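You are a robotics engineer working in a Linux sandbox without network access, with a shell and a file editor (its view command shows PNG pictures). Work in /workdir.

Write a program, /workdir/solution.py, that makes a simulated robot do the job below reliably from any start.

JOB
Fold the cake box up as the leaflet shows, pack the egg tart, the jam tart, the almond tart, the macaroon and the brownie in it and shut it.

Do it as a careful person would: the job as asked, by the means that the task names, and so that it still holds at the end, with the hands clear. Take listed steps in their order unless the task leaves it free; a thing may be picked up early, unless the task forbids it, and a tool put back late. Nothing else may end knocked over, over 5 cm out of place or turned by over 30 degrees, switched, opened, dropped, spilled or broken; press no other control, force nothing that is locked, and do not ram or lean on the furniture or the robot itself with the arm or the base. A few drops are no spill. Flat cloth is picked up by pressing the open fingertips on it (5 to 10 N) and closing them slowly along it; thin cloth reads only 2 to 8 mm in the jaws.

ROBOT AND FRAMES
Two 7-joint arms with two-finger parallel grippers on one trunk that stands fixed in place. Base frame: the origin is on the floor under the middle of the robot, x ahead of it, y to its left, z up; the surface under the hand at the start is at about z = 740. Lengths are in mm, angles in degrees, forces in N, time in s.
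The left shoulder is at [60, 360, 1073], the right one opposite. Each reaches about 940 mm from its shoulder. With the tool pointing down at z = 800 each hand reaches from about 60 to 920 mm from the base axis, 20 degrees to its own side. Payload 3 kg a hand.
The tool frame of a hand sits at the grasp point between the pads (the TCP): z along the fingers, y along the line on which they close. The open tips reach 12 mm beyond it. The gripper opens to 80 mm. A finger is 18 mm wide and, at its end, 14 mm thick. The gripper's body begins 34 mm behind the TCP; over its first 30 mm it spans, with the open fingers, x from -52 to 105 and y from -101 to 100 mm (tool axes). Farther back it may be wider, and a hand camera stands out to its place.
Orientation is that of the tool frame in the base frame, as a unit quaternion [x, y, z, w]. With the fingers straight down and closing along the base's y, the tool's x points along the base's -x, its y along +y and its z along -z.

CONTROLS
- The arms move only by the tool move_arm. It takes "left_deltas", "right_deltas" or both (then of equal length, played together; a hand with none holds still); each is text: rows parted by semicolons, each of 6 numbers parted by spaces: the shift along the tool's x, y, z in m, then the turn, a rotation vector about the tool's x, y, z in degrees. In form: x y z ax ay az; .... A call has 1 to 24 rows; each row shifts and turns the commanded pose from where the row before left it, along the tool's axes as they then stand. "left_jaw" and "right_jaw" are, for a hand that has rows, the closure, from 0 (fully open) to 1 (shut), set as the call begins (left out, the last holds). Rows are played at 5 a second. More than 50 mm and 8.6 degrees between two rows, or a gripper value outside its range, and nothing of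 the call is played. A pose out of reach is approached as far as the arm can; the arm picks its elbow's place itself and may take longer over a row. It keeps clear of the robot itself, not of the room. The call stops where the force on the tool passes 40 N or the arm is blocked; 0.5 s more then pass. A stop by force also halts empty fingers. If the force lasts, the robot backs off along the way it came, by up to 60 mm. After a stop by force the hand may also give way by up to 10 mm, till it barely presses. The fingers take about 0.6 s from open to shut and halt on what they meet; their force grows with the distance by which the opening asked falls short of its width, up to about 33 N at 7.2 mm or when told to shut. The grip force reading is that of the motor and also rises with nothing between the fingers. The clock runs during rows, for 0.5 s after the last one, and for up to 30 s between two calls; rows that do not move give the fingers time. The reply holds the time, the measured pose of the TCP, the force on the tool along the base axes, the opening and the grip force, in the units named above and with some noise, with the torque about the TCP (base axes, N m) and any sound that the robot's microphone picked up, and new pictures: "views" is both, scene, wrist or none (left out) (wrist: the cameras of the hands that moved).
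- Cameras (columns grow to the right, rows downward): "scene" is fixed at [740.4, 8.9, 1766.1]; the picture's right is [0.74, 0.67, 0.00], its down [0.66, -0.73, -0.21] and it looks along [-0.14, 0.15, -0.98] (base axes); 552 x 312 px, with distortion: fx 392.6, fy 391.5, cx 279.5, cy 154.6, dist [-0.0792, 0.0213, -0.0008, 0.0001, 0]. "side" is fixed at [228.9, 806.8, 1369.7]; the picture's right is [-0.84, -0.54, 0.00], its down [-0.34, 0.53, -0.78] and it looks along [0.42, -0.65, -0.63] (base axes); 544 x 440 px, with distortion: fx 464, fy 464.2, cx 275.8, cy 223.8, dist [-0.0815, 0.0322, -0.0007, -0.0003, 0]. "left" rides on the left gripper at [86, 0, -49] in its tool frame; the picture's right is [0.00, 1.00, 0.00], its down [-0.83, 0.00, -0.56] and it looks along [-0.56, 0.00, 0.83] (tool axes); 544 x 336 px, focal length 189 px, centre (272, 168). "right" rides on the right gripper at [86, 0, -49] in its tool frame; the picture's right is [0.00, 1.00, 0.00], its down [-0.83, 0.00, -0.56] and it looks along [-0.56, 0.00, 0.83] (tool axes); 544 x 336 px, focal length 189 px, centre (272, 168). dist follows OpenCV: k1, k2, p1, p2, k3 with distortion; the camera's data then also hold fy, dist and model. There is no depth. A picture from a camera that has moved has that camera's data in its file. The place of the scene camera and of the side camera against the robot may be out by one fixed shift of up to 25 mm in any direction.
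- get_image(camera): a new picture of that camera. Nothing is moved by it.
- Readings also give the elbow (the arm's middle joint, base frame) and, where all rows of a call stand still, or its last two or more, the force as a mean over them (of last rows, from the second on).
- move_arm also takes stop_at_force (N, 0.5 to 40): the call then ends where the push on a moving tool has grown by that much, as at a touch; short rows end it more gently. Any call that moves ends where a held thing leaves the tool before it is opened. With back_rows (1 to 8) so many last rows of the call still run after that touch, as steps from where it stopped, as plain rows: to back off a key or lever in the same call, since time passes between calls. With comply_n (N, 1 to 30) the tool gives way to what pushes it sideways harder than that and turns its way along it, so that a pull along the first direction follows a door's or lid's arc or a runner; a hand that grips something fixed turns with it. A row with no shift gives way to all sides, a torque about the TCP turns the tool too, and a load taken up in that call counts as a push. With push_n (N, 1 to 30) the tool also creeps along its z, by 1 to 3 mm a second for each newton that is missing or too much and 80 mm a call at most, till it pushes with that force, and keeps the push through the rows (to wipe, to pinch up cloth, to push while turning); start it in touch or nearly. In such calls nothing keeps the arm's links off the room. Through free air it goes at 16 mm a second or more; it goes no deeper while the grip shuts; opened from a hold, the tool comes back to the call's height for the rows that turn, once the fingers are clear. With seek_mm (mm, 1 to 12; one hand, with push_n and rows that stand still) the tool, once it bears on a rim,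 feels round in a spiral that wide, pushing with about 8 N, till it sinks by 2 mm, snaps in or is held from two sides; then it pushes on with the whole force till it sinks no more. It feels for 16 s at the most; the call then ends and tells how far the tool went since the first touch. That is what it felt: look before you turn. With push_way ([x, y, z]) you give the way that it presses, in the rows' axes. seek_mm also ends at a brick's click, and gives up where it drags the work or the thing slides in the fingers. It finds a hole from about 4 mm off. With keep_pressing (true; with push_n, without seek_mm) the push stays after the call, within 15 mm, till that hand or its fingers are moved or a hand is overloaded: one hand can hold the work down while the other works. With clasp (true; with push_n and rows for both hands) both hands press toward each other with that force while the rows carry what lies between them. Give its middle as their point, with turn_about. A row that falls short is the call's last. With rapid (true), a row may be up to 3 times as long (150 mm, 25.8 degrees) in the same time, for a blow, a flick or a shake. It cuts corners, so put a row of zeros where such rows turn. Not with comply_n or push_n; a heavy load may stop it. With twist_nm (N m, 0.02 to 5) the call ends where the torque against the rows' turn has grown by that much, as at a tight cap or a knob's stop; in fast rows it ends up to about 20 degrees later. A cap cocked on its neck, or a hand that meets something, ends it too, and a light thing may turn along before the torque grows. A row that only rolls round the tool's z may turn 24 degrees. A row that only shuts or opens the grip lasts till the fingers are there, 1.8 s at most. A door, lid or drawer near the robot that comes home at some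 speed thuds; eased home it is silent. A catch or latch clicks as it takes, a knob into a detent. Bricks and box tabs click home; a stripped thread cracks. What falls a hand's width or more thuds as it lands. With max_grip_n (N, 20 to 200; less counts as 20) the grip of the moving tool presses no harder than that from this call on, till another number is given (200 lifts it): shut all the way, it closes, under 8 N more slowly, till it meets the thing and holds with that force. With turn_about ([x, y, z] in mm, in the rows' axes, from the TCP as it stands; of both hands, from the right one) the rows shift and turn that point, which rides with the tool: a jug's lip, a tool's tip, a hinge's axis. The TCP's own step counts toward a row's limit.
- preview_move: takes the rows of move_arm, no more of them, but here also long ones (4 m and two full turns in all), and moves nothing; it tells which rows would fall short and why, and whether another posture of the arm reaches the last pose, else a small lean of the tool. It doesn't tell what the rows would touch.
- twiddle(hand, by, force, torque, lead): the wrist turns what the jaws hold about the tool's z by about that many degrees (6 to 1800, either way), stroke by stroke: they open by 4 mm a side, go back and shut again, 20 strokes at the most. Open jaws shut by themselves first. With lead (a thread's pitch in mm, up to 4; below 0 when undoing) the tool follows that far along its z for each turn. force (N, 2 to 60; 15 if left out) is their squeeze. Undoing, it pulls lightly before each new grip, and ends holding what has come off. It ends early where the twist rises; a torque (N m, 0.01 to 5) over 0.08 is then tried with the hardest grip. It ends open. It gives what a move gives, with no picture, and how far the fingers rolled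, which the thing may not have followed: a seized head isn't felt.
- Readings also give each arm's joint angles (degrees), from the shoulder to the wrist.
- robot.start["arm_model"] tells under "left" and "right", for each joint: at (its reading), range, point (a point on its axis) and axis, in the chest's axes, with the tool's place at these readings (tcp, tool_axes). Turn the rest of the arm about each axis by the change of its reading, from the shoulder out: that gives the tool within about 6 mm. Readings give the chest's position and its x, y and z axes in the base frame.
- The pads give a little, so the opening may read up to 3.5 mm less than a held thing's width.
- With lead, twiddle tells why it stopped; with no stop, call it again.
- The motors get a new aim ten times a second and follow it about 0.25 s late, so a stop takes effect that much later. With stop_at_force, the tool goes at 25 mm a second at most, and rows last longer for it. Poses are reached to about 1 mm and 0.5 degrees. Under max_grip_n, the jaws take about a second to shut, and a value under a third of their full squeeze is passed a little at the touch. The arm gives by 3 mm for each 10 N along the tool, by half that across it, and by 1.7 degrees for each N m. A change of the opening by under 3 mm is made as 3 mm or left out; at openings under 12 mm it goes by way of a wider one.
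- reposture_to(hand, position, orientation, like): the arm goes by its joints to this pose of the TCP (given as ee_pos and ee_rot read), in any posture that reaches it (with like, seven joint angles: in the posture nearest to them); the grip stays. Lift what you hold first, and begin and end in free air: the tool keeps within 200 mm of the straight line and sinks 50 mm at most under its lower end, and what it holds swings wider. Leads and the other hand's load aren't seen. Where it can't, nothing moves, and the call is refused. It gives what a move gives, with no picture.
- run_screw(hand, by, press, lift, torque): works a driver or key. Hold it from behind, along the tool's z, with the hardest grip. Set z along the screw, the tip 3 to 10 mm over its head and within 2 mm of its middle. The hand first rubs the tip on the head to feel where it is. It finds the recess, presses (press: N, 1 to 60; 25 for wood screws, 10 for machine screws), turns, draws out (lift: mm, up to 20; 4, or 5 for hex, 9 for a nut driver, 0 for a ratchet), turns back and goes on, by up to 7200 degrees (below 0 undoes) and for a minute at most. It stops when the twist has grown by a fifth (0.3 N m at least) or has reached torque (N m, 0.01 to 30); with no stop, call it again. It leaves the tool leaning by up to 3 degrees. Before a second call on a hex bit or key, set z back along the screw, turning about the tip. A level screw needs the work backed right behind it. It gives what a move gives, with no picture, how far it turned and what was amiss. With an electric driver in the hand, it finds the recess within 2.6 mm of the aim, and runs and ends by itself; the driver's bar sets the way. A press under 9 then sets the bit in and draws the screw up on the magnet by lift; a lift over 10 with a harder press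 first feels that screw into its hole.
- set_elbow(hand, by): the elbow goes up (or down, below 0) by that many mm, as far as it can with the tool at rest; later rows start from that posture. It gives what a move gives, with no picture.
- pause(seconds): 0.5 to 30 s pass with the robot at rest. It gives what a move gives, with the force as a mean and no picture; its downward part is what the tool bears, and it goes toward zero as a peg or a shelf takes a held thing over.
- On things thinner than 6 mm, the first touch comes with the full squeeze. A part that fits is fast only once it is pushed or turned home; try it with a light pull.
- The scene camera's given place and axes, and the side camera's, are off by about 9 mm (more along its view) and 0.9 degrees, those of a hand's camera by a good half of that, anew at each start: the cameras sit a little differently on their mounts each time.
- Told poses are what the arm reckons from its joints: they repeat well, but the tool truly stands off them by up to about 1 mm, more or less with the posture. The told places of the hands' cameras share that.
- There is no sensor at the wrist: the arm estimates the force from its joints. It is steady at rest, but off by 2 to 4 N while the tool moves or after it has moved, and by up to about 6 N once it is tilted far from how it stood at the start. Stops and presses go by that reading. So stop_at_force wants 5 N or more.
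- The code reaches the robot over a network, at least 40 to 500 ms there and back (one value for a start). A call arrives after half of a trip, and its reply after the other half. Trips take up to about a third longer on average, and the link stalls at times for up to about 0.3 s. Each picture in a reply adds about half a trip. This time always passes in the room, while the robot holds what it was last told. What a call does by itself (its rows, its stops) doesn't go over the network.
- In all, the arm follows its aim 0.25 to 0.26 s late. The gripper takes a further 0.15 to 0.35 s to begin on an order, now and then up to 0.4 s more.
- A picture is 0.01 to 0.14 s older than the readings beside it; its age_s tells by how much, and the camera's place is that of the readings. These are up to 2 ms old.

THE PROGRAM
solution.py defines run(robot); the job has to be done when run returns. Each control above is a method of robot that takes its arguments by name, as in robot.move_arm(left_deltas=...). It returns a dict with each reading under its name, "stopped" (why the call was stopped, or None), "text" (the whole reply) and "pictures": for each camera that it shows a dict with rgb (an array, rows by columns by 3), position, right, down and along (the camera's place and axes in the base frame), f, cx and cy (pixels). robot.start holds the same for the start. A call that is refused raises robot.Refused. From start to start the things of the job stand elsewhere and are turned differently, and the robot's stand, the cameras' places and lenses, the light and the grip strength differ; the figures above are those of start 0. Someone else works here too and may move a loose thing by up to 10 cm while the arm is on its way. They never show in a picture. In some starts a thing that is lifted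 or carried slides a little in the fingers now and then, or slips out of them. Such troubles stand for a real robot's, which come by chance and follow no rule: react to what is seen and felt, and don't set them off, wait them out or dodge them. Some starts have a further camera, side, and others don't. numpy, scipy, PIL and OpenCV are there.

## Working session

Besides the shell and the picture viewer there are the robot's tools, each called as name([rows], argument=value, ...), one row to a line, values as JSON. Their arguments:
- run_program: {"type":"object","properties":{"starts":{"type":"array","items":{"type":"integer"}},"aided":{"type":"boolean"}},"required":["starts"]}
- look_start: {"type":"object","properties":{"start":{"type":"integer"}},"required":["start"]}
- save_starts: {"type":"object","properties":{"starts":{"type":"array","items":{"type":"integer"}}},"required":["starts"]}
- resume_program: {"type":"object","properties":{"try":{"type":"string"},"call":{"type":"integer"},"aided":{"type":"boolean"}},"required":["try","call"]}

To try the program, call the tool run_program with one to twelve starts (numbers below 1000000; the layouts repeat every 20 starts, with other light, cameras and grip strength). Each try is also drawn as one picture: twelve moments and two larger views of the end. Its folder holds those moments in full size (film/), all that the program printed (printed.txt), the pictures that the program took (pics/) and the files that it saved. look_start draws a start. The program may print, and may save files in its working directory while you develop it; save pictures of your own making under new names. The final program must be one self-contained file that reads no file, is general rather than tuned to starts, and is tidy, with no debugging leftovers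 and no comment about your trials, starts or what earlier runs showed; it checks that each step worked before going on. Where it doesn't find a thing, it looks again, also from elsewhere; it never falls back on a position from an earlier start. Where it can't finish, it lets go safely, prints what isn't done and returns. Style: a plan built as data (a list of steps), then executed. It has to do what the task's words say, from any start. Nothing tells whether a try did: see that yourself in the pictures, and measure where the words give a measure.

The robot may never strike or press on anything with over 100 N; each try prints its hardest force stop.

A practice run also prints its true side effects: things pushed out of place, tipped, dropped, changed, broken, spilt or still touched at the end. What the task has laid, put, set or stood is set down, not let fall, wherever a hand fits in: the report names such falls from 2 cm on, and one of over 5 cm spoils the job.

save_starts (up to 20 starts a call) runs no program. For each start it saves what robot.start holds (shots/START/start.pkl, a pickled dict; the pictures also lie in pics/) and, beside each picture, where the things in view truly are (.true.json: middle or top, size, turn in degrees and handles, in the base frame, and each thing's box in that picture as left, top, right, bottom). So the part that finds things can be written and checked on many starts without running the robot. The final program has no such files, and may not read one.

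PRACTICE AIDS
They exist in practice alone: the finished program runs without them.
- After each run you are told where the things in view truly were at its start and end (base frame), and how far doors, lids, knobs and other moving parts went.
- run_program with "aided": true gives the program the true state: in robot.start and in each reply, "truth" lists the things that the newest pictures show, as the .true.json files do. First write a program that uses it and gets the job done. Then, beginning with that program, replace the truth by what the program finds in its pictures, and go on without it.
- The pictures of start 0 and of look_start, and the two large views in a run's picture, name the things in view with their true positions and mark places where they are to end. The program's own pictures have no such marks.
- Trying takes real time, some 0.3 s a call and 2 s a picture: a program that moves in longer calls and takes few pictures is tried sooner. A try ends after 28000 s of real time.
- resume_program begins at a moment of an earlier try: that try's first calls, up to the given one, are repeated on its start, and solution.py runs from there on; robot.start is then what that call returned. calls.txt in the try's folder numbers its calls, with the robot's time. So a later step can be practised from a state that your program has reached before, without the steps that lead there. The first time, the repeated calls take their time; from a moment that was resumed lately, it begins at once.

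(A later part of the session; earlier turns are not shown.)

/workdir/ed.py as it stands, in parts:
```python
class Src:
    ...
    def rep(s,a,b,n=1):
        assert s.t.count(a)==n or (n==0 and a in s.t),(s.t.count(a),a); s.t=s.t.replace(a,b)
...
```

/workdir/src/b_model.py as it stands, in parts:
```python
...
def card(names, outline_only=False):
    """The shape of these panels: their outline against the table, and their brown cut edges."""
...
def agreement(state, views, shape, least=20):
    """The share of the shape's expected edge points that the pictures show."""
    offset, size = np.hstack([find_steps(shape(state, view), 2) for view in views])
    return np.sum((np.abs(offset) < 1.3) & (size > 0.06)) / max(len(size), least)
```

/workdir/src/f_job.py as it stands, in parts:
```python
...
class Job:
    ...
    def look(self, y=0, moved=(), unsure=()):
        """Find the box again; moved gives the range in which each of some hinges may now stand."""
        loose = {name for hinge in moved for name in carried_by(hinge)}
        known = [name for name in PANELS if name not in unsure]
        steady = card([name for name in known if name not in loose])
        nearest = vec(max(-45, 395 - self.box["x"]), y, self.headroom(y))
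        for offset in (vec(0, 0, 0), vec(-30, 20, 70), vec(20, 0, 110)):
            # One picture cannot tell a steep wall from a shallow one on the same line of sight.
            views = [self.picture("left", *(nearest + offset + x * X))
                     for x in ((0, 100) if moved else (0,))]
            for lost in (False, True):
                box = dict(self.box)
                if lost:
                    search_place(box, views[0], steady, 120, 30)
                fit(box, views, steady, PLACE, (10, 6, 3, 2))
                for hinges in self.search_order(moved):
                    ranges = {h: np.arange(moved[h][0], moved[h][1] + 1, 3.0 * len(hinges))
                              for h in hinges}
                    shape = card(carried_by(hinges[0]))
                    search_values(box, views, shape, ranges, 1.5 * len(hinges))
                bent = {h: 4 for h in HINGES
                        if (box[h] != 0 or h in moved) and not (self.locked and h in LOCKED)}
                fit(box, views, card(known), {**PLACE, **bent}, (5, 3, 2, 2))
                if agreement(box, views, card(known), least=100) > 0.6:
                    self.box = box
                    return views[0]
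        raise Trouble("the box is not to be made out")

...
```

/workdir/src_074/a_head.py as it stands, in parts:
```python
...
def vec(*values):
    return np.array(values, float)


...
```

```bash
cd /workdir && sed -n 431,840p src/f_job.py
```

```text
        if self.box[name] <= 42:
            raise Trouble("the right side is not up")

    def move_to_work(self):
        place = self.place(WORK_GAP)
        self.park("left")
        self.pinch("right", -1, -20)
        self.slide("right", *place)
        self.unpinch("right")
        self.park("right")
        self.look_at_sides()
        self.check_place(place)

    def check_place(self, place):
        if np.linalg.norm(frame_of(self.box).p[:2] - place[:2]) > 15:
            raise Trouble("the box did not come along")

    def set_side_upright(self, name):
        """The right hand holds the opposite wall, the left one pushes this one over."""
        side = -1 if "left" in name else 1

        def bend(top):
            self.park("left")
            self.pinch("right", -side, -58, lean=25)
            self.heave("right", -7)
            start = self.box[name] - 14
            self.travel("left", shifted(at_side(side, start), 35 * Z), opening=0)
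            self.go("left", at_side(side, start), step=12)
            sweep = (*np.arange(start, top, 6), top, top)
            self.go("left", *(at_side(side, angle) for angle in sweep))
            self.go("left", *(at_side(side, angle) for angle in np.linspace(top, 78, 9)[1:]),
                    *(shifted(at_side(side, 78), z * Z) for z in (12, 35, 65)))
            self.unpinch("right")
            self.park("right")
            self.look_at_sides()
        self.settle(name, bend)

    # ------------------------------------------------------------ the ears and the front

    def fold_ear(self, name):
        """One hand holds the side wall, the other sweeps the ear round."""
        side, end = -1 if "left" in name else 1, -1 if "front" in name else 1
        worker, holder = ("right", "left") if end < 0 else ("left", "right")

        def bend(top):
            self.park(worker)
            self.pinch(holder, side, 70 if end < 0 else -58)
            self.heave(holder, -3)
            start = self.box[name] - 35
            self.travel(worker, shifted(at_ear(side, end, start, gap=8), 30 * Z), opening=0)
            self.go(worker, at_ear(side, end, start, gap=8), step=15)
            sweep = (*np.arange(start, top, 10), top, top)
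            self.go(worker, *(at_ear(side, end, angle) for angle in sweep))
            self.go(worker, *(at_ear(side, end, angle) for angle in np.linspace(top, 100, 6)[1:]),
                    *(shifted(at_ear(side, end, 100), z * Z) for z in (10, 25, 50, 75)))
            if worker == "right":
                self.park("right")
            self.unpinch(holder)
            self.park("right")
            self.look_at(name)
        self.settle(name, bend)

    def raise_front(self):
        """Raise the front wall and roll its top and the inner wall over, without locking them."""
        x, R = -62, attitude(Y, -Y, 45)
        self.park("right")
        self.pinch("left", -1, 35, lean=30)
        self.slide("left", *self.place(FRONT_GAP)[:2])
        self.set_posture("right", tips_at(vec(x, -218, 54), R), roll=85)
        self.heave("left", 65)
        self.travel("right", tips_at(vec(x, -218, 54), R), opening=0)
        self.go("right", tips_at(vec(x, -203, 30), R), tips_at(vec(x, -182, 19), R), step=8)
        self.heave("left", -6)
        hinge = FRONT_HINGE + x * X
        self.go("right", *(under_panel(-1, hinge, angle, 80, min(37 + 0.4 * angle, 50))
                           for angle in np.arange(20, 89, 4)))
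        top = vec(x, -89, 50)
        for first, last in ((90, 185), (185, 205), (205, 225)):
            self.go("right", *(under_panel(-1, top + 0.2 * (angle - 90) * X, angle, 36,
                                           np.interp(angle, (90, 220), (50, 35)))
                               for angle in np.arange(first, last + 1, 5)))
            if self.arms.push("right") > 15:
                break
        self.go("right", *(under_panel(-1, top + 22 * X, angle, 40, 45)
                           for angle in np.linspace(last - 15, 100, 8)))
        self.go("right", shifted(self.at("right"), vec(0, -70, 30)), step=15)
        self.park("right")
        self.unpinch("left")
        view = self.look_at_front()
        if front_lies_flat(self.box, view):
            raise Trouble("the front wall is not up")

    def look_at_front(self):
        """The front's white panels are hard to tell apart, but the slots show if it is locked."""
        self.locked = False
        self.box.update(SPRUNG)
        view = self.look(unsure=FRONT + EARS[:2])
        if not slots_open(self.box, view):
            self.locked = True
            self.box.update(LOCKED)
        return view

    def move_to_pastries(self):
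        place = self.place(PACK_GAP)
        self.park("right", 235 + self.box["y"] - place[1])
        self.pinch("left", -1, 35)
        self.slide("left", *place)
        self.unpinch("left")
        self.look_at_front()
        self.check_place(place)

    def lock_front(self):
        """Press the inner wall down and squeeze it against the front wall: the tabs click in."""
        self.park("right")
        # Held upright, the side wall stops the front wall before it can lever the ears inward.
        self.pinch("left", -1, 62, lean=30)
        self.heave("left", -6)
        y, z = on_inner_wall(*ROLL[0])
        self.travel("right", astride_front(y - 16, z + 50, 54), opening=54)
        self.go("right", astride_front(y - 16, z + 4, 54), step=15)
        self.go("right", *(astride_front(*on_inner_wall(*key), 54) for key in ROLL), step=5)
        for dip in (22, 35, 47, 58, 68, 78):
            y, z = -84.8 + 39.5 * cos(dip - 2), 49.5 - 39.5 * sin(dip - 2)
            self.go("right", astride_front(y, z, y + 93.5), opening=y + 93.5, step=3)
        self.go("right", *[astride_front(-83, 12, 8)] * 3, opening=0)
        for _ in range(4):
            # The tabs scrape over the base: rocking the hand eases them along.
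            if self.arms.opening("right") > 12.5:
                self.go("right", astride_front(-94, 15, 0), step=2)
                self.go("right", astride_front(-88.3, 10, 0), step=2)
        for depth in (6, 9, 12):
            # The palm presses on the wall's top while the jaws move the tabs over their slots.
            home = self.pressed("right", astride_front(-88.3, 7, 0), depth)
            self.go("right", self.at("right"), self.at("right"), opening=16)
            self.go("right", home, step=3)
            self.go("right", home, home, home, home, opening=0)
            if self.arms.clicks >= 2:
                break
        self.go("right", home, home, opening=30)
        self.go("right", astride_front(-88.3, 12, 0), astride_front(-88.3, 70, 0), step=15)
        self.park("right")
        self.unpinch("left")
        self.look_at_front()
        if not self.locked or self.arms.clicks < 2:
            raise Trouble("the tabs are not in their slots")

    # ------------------------------------------------------------ the back wall and the lid

    def hold_tray(self):
        if self.pinching.get("right", 0) > PINCH_HEIGHT + 4:
            self.unpinch("right")
        if "right" not in self.pinching:
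            self.park("left")
            self.pinch("right", -1, -25)
            self.heave("right", -5)

    def raise_back(self, name):
        """Lift the tray, set it down with the lid on the left fingers, and sweep the lid up."""
        if self.box[name] > 20:
            return
        self.hold_tray()
        entry = tips_at(vec(-50, 341, 9), attitude(-Y, Y, 50))
        self.travel("left", shifted(entry, vec(0, 42, 30)), opening=0)
        self.heave("right", 54)
        self.go("left", shifted(entry, vec(0, 25, 5)), entry, step=9)
        self.heave("right", -6)
        self.go("left", *lid_sweep(-50, [
            (2, 4, 195, 50), (18, 33, 192, 55), (28, 66, 188, 62), (28, 92, 175, 70),
            (32, 97, 110, 70), (42, 102, 60, 68), (56, 108, 32, 62), (72, 118, 14, 55),
            (84, 120, 0, 50), (91, 100, -6, 50), (70, 100, 10, 60), (45, 90, 60, 70),
            (35, 75, 170, 70), (20, 35, 235, 60)]))
        self.go("left", shifted(self.at("left"), 110 * Z))
        self.box.update({name: 36.0, "lid": 22.0})
        self.look_at(name)
        if self.box[name] < 15:
            raise Trouble("the back wall is not up")

    def hook_lid_flap(self, name, top):
        """Hook a wing or the flap while the lid is in the air, then fold it with the lid pinned."""
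        fold = FOLDS[name]
        rim = fold.hinge - fold.length * fold.inward
        roll = 11 if name == "left lid wing" else 0  # the wrist cannot lean far toward the robot
        under = hook(fold, rim + 8 * fold.inward + 22 * Z, roll - 25)
        way, foot = [shifted(under, -22 * fold.inward)], fold.hinge + 26 * fold.inward
        wall, elevation = self.box["back wall"], self.box["back wall"] + self.box["lid"]
        lying = inside_lid(foot, wall, elevation)[2] < 42
        if not lying:
            low = np.degrees(np.arcsin(35 / (foot - BACK_HINGE)[1]))
            way = [shifted(way[0], inside_lid(foot, *stage) - inside_lid(foot, low, low))
                   for stage in np.linspace((wall + 9, elevation + 17), (low, low), 11)]
        start = shifted(way[0], 60 * Z)
        if roll:
            start = Pose(start.p, attitude(fold.camera))
            self.set_posture("left", start)
        self.travel("left", start, opening=80)
        if lying:
            self.heave("right", 0)
            grip = self.at("right")
            self.go("right", shifted(swung(grip, rim, Y, roll), 40 * Z), step=6, swivel=2)
        self.go("left", *way, step=12)
        self.go("left", under, step=5)
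        if lying:
            self.set_down("right", grip)
            self.heave("right", -5)
        self.lift_hooked("left", fold, top)

    def fold_lid_flap(self, name):
        def bend(top):
            self.hold_tray()
            if self.box[name] < 45:
                self.hook_lid_flap(name, top)
            else:
                self.bend_further(name, top)
            self.box.update({"back wall": 2.0, "lid": 4.0, name: SPRING_BACK * top})
            self.look_at(name)
        self.settle(name, bend)

    def inspect_tray(self):
        self.park("left")
        self.release("right")
        self.park("right")
        self.look(-20)
        self.park("left")

    # ------------------------------------------------------------ the pastries

    def over(self, foot, camera, height):
        """The right hand above a pastry; it leans a little where the arm is stretched."""
        back = (SHOULDER["right"] - foot) * (1, 1, 0)
        lean = np.clip((np.linalg.norm(back) - 778) / 3.2, 0, 15)
        return Pose(foot + (GRIP_HEIGHT + height) * Z, attitude(heading(camera), unit(back), lean))

    def from_middle(self, point):
        """How far the point is from the tray's middle, toward the nearest wall."""
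        return np.abs(self.in_box_frame(Pose(point, np.eye(3))).p[:2]).max()

    def spot(self, name, view, around, span):
        """The pastry in this view, standing on the board, on the table or in the box."""
        pastry = find_pastries(self.box, view, [name], around, span).get(name)
        if pastry:
            fit(pastry, [view], outline(name), {"x": 8, "y": 8, "z": 6, "yaw": 5}, (3, 2, 2))
            level = (TABLE + 2 * HALF_CARD if self.from_middle(frame_of(pastry).p) < 80
                     else BOARD if pastry["z"] > TABLE + 3 else TABLE)
            sight = frame_of(pastry).p + PASTRIES[name].height * Z - view.camera(pastry).p
            pastry.update(zip("xyz", frame_of(pastry).p + sight * (level - pastry["z"]) / sight[2]))
            fit(pastry, [view], outline(name), {"x": 5, "y": 5, "yaw": 5}, (3, 2))
        return pastry

    def find_again(self, name):
        """Look for the pastry where it was last seen, then from further off."""
        last = self.pastries[name]
        for x, y, z, camera, span in ((0, 0, 100, 200, 110), (0, 0, 200, 250, 200),
                                      (-70, 90, 220, 180, 240), (-40, -90, 220, 180, 240)):
            self.travel("right", self.in_box_frame(self.over(last + vec(x, y, 0), camera, z)))
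            view = self.arms.view("right")
            found = find_pastries(self.box, view, self.pastries, last, span, self.packed.values())
            self.pastries.update({each: frame_of(pastry).p for each, pastry in found.items()})
            pastry = name in found and self.spot(name, view, self.pastries[name], 9)
            if pastry:
                return pastry
        raise Trouble(f"the {name} is not to be seen")

    def grasp_heading(self, name, pastry):
        """The heading of the camera at which the fingers have the most room."""
        reach, slot = PASTRIES[name].width / 2 + 13, PASTRIES[name].slot[2] + self.box["yaw"]
        others = [foot for other, foot in {**self.pastries, **self.packed}.items() if other != name]

        def merit(camera):
            fingers = frame_of(pastry).p + np.outer((1, -1), heading(camera + 90)) * reach
            gaps = [np.linalg.norm(finger - foot) for finger in fingers for foot in others]
            gaps += [30 + abs(self.from_middle(finger) - 86.5) for finger in fingers]
            return min(*gaps, 52) - 0.03 * abs(camera - slot)
        if name == "brownie":
            return max((180 + wrap(pastry["yaw"], 90) + turns for turns in (0, 90)), key=merit)
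        return max(np.arange(130, 310, 10), key=merit)

    def check_held(self, name, before, tolerance):
        """A pastry that is still held looks as it did before, between the fingers."""
        seen = between_fingers(self.box, self.arms.view("right"), name)
        if difference(before, seen) > tolerance:
            self.taken_from = None
            raise Trouble(f"the {name} is not in the fingers")

    def pick(self, name):
        width, grip = PASTRIES[name].width, PASTRIES[name].grip
        pastry = self.find_again(name)
        for _ in range(4):
            foot, camera = frame_of(pastry).p, self.grasp_heading(name, pastry)
            self.arms.move("right", [self.over(foot, camera, 65)], opening=width + 12)
            self.arms.move("right", [self.over(foot, camera, 42)])
            pastry = self.spot(name, self.arms.view("right"), foot, 45) or self.find_again(name)
            self.pastries[name] = frame_of(pastry).p
            if np.linalg.norm(self.pastries[name] - foot) < 6:
                break
        else:
            raise Trouble(f"the {name} does not stay in one place")
        foot = self.pastries[name]
        if name == "brownie":
            camera += wrap(pastry["yaw"] - camera, 90)
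        self.arms.move("right", [self.over(foot, camera, height) for height in (30, 0)], step=10)
        self.arms.move("right", [self.over(foot, camera, 0)] * 4, opening=grip)
        self.taken_from = self.at("right")
        seen = between_fingers(self.box, self.arms.view("right"), name)
        self.arms.move("right", [self.over(foot, camera, height) for height in (3, 8, 16, 24)])
        self.check_held(name, seen, 0.3)
        return seen

    def pack(self, name):
        width, (x, y, camera) = PASTRIES[name].width, PASTRIES[name].slot
        down = Pose(vec(x, y, 2 * HALF_CARD + GRIP_HEIGHT + 1), attitude(heading(camera)))
        seen = self.pick(name)
        self.go("right", at_height(self.at("right"), 84), step=10)
        self.go("right", at_height(down, 84), step=20, swivel=6)
        self.check_held(name, seen, PASTRIES[name].sheen)
        self.go("right", shifted(down, 35 * Z), down, step=9)
        self.go("right", down, down, opening=width + 3)
        self.taken_from = None
        self.pastries[name] = frame_of(self.box).p + frame_of(self.box).R @ vec(x, y, 2 * HALF_CARD)
        self.go("right", *(shifted(down, z * Z) for z in (8, 18, 30, 55, 90)))
        pastry = self.spot(name, self.arms.view("right"), self.pastries[name], 30)
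        if not pastry or np.linalg.norm(frame_of(pastry).p - self.pastries[name]) > 11:
            raise Trouble(f"the {name} does not stand in its place")
        self.packed[name] = self.pastries.pop(name)

    # ------------------------------------------------------------ shutting

    def prop_lid(self):
        """Tip the tray about its front edge and set it down with the lid on the left fingers."""
        self.pinch("right", -1, -25, lean=8)
        grip, entry = self.at("right"), tips_at(vec(SWING_X, 290, 42), attitude(-Y, Y, 70))
        self.travel("left", shifted(entry, vec(0, 56, 6)), opening=0)
        self.go("right", swung(grip, vec(0, -93, 0), X, 10.5), step=3, swivel=2)
        self.go("left", entry, step=9)
        self.set_down("right", grip)
        if self.pinching["right"] > PINCH_HEIGHT + 5:
            raise Trouble("the tray slid in the fingers")
        self.unpinch("right")

    def swing_lid(self):
        """Swing the lid over and get astride its hinge; the right hand pins the front wall."""
        self.prop_lid()
        R = attitude(Y, -Y, 65)  # lying this low, the hand is out of the flap's way
        pin = tips_at(vec(SWING_X, -88.5, 51.5) + 9 * R[:, 0], R)
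        self.set_posture("right", pin, roll=95)
        self.travel("right", shifted(pin, 8 * Z), opening=60)
        self.bear_down("right", self.pressed("right", pin, 8))
        if self.arms.push("right") < 9:
            raise Trouble("the front wall is not under the fingers")
        self.go("left", *lid_sweep(SWING_X, LATER_SWING if "lid" in self.bent else FIRST_SWING))
        self.bent["lid"] = 65
        self.go("left", astride_back(13, 51.5, 22))
        self.go("left", *[astride_back(13, 51.5, 22)] * 4, opening=80)
        self.go("left", astride_back(9, 42, 30), astride_back(0, 40, 31), step=3, swivel=2)
        self.go("right", shifted(pin, 3 * Z), step=4)
        self.go("right", drawn_back(self.at("right"), 70), step=20)
        self.park("right")

    def tuck_flap(self):
        """Push the flap back and lower the lid until the flap's edge is behind the front wall."""
        self.go("right", at_flap(-170, 70), opening=0)
        self.go("right", at_flap(-112, 78))
        self.go("right", at_flap(-100, 78), at_flap(-76, 66), step=4)
        self.go("left", astride_back(0, 40, 18), swivel=1)
        self.go("right", at_flap(-90, 67), step=4)
        self.go("right", at_flap(-170, 90))

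    def shut(self):
        """One left finger brings the lid down and presses it home; the other one backs the tray."""
        elevation = self.box["back wall"] + self.box["lid"]
        if elevation < 120:
            self.swing_lid()
        else:
            self.travel("left", astride_back(13, 120, 24), opening=80)
            self.go("left", astride_back(13, 40, 24), step=8)
        self.go("left", astride_back(0, 40, 24), step=3, swivel=2)
        if elevation < 168:
            self.tuck_flap()
        self.go("left", astride_back(0, 40, 6), swivel=1, touch=16)
        self.go("left", *(drawn_back(self.at("left"), z) for z in (2, 5, 10, 20, 35, 60)))
        self.measure_lid()
        if self.box["back wall"] + self.box["lid"] < 177:
            raise Trouble("the lid is not shut")

    def measure_lid(self, find_tray=False):
        """The left hand keeps high, for the lid may have sprung up."""
        self.park("right", 330)
        self.go("left", at_height(self.at("left"), 270))
        views = [self.picture("left", -45, y, 270) for y in (55, -55)]
        elevation = lid_elevation(self.box, views)
        self.box.update({"back wall": min(elevation, 88), "lid": max(elevation - 88, 0)})
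        try:
            if find_tray:
                self.look(-85, unsure=LID)
        finally:
            self.go("left", at_height(self.at("left"), 270), Pose(vec(0, 235, 270), attitude(-X)))
            self.park("left")


def mount_errors(hand):
    return dict(zip(MOUNT[hand], (8, 8, 8, 1, 1, 1)))
```

```bash
cd /workdir && python3 - <<'E'
from ed import Src
with Src('src/f_job.py') as s:
    s.rep('''        for offset in (vec(0, 0, 0), vec(-30, 20, 70), vec(20, 0, 110)):
''','''        for offset, enough in (((0, 0, 0), 0.6), ((-30, 20, 70), 0.56), ((20, 0, 110), 0.52)):
''')
    s.rep('''                if agreement(box, views, card(known), least=100) > 0.6:
                    self.box = box''','''                if agreement(box, views, card(known), least=100) > enough:
                    self.box = box''')
E
cat ed.py | head -30; grep -n "enough" src/f_job.py; ./build; cat sm
```

```text
class Src:
    def __init__(s,n): import glob; s.p=glob.glob(f'/workdir/src/{n}_*.py')[0]; s.t=open(s.p).read()
    def __enter__(s): return s
    def __exit__(s,e,*a):
        if e is None: open(s.p,'w').write(s.t)
    def rep(s,a,b,n=1):
        assert s.t.count(a)==n or (n==0 and a in s.t),(s.t.count(a),a); s.t=s.t.replace(a,b)
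    def span(s,a,b,new):
        assert s.t.count(a)==1,(s.t.count(a),a); i=s.t.index(a); j=s.t.index(b,i+1); s.t=s.t[:i]+new+s.t[j:]
#!/bin/bash
# sm RUN : one-line-per-event summary of all starts of a run
for d in /workdir/runs/$1_start*; do echo "== $(basename $d): $(grep -c . $d/log.txt) lines, last $(grep '^STEP' $d/log.txt | tail -1 | cut -c1-60)"; awk '/^STEP/{s=$2} /PRINT|LID elev|REFUSED/{print "  s" s, substr($0,1,170)} /STOP/ && !/held thing/{i=index($0,"STOP"); print "  s" s, $1,$3,$4, substr($0,i,70)}' $d/log.txt; done
Traceback (most recent call last):
  File "<stdin>", line 2, in <module>
  File "/workdir/ed.py", line 2, in __init__
    def __init__(s,n): import glob; s.p=glob.glob(f'/workdir/src/{n}_*.py')[0]; s.t=open(s.p).read()
                                        ~~~~~~~~~~~~~~~~~~~~~~~~~~~~~~~~~~~^^^
IndexError: list index out of range
```

```bash
cd /workdir && python3 - <<'E'
from ed import Src
with Src('f') as s:
    s.rep('''        for offset in (vec(0, 0, 0), vec(-30, 20, 70), vec(20, 0, 110)):
''','''        for offset, enough in (((0, 0, 0), 0.6), ((-30, 20, 70), 0.56), ((20, 0, 110), 0.52)):
''')
    s.rep('''                if agreement(box, views, card(known), least=100) > 0.6:
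                    self.box = box''','''                if agreement(box, views, card(known), least=100) > enough:
                    self.box = box''')
E
grep -n "enough" src/f_job.py; ./build; python3 mock2.py 10 13 2>&1 | tail -12
```

```text
206:        for offset, enough in (((0, 0, 0), 0.6), ((-30, 20, 70), 0.56), ((20, 0, 110), 0.52)):
223:                if agreement(box, views, card(known), least=100) > enough:
   repo fold up the front wall right [ 25.  13.  -4. 133.  75.  44.  50.] -> [ 24.  13.  -3. 133.  75.  44.  50.] dev 0 clear (120, '', '') (174, 'hand')
   repo fold the left lid wing left [  9.  -1.  -7. 149.  -0.  33. -88.] -> [  1.  -1.   1. 149.   0.  33. -89.] dev 0 clear (120, '', '') (197, 'cam')
   repo shut the lid right [ 18.  28.   8. 116.  92.  53.  40.] -> [ 25.  28.   0. 116.  94.  56.  41.] dev 1 clear (120, '', '') (160, 'hand')
layout 10 edge 494 pmax -188.0 456 calls 920 s
    fold the right lid win | l drive_over:1074 flip[52.  2.]; l drive_over:1079 flip[68. -6.]
   repo fold up the right side left [ -3.  14.  14. 125.   2.  69. -79.] -> [  6.  14.   6. 125.   4.  69. -81.] dev 0 clear (89, 'fing', 'hand') (147, 'hand')
   repo fold up the front wall right [ 41.  11.  -1. 136.  90.  33.  50.] -> [ 34.  11.   6. 136.  89.  32.  50.] dev 0 clear (120, '', '') (174, 'hand')
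   repo fold the left lid wing left [ 17. -15. -17. 164.  -9.  31. -82.] -> [  1. -15.   1. 164.   0.  31. -89.] dev 1 clear (120, '', '') (197, 'cam')
   repo shut the lid right [ 22.  19.   7. 130. 101.  52.  33.] -> [ 27.  19.   2. 131. 101.  53.  34.] dev 0 clear (120, '', '') (160, 'hand')
layout 13 edge 341 pmax -76.0 457 calls 919 s
    slide the blank back o | r pinch:872 flip[46.  5.]; r pinch:874 flip[46.  5.]; r heave:886 flip[46.  5.]
    fold the right lid win | l drive_over:1074 flip[51.  3.]; l drive_over:1076 flip[46. -4.]; l drive_over:1079 flip[49. -4.]
```

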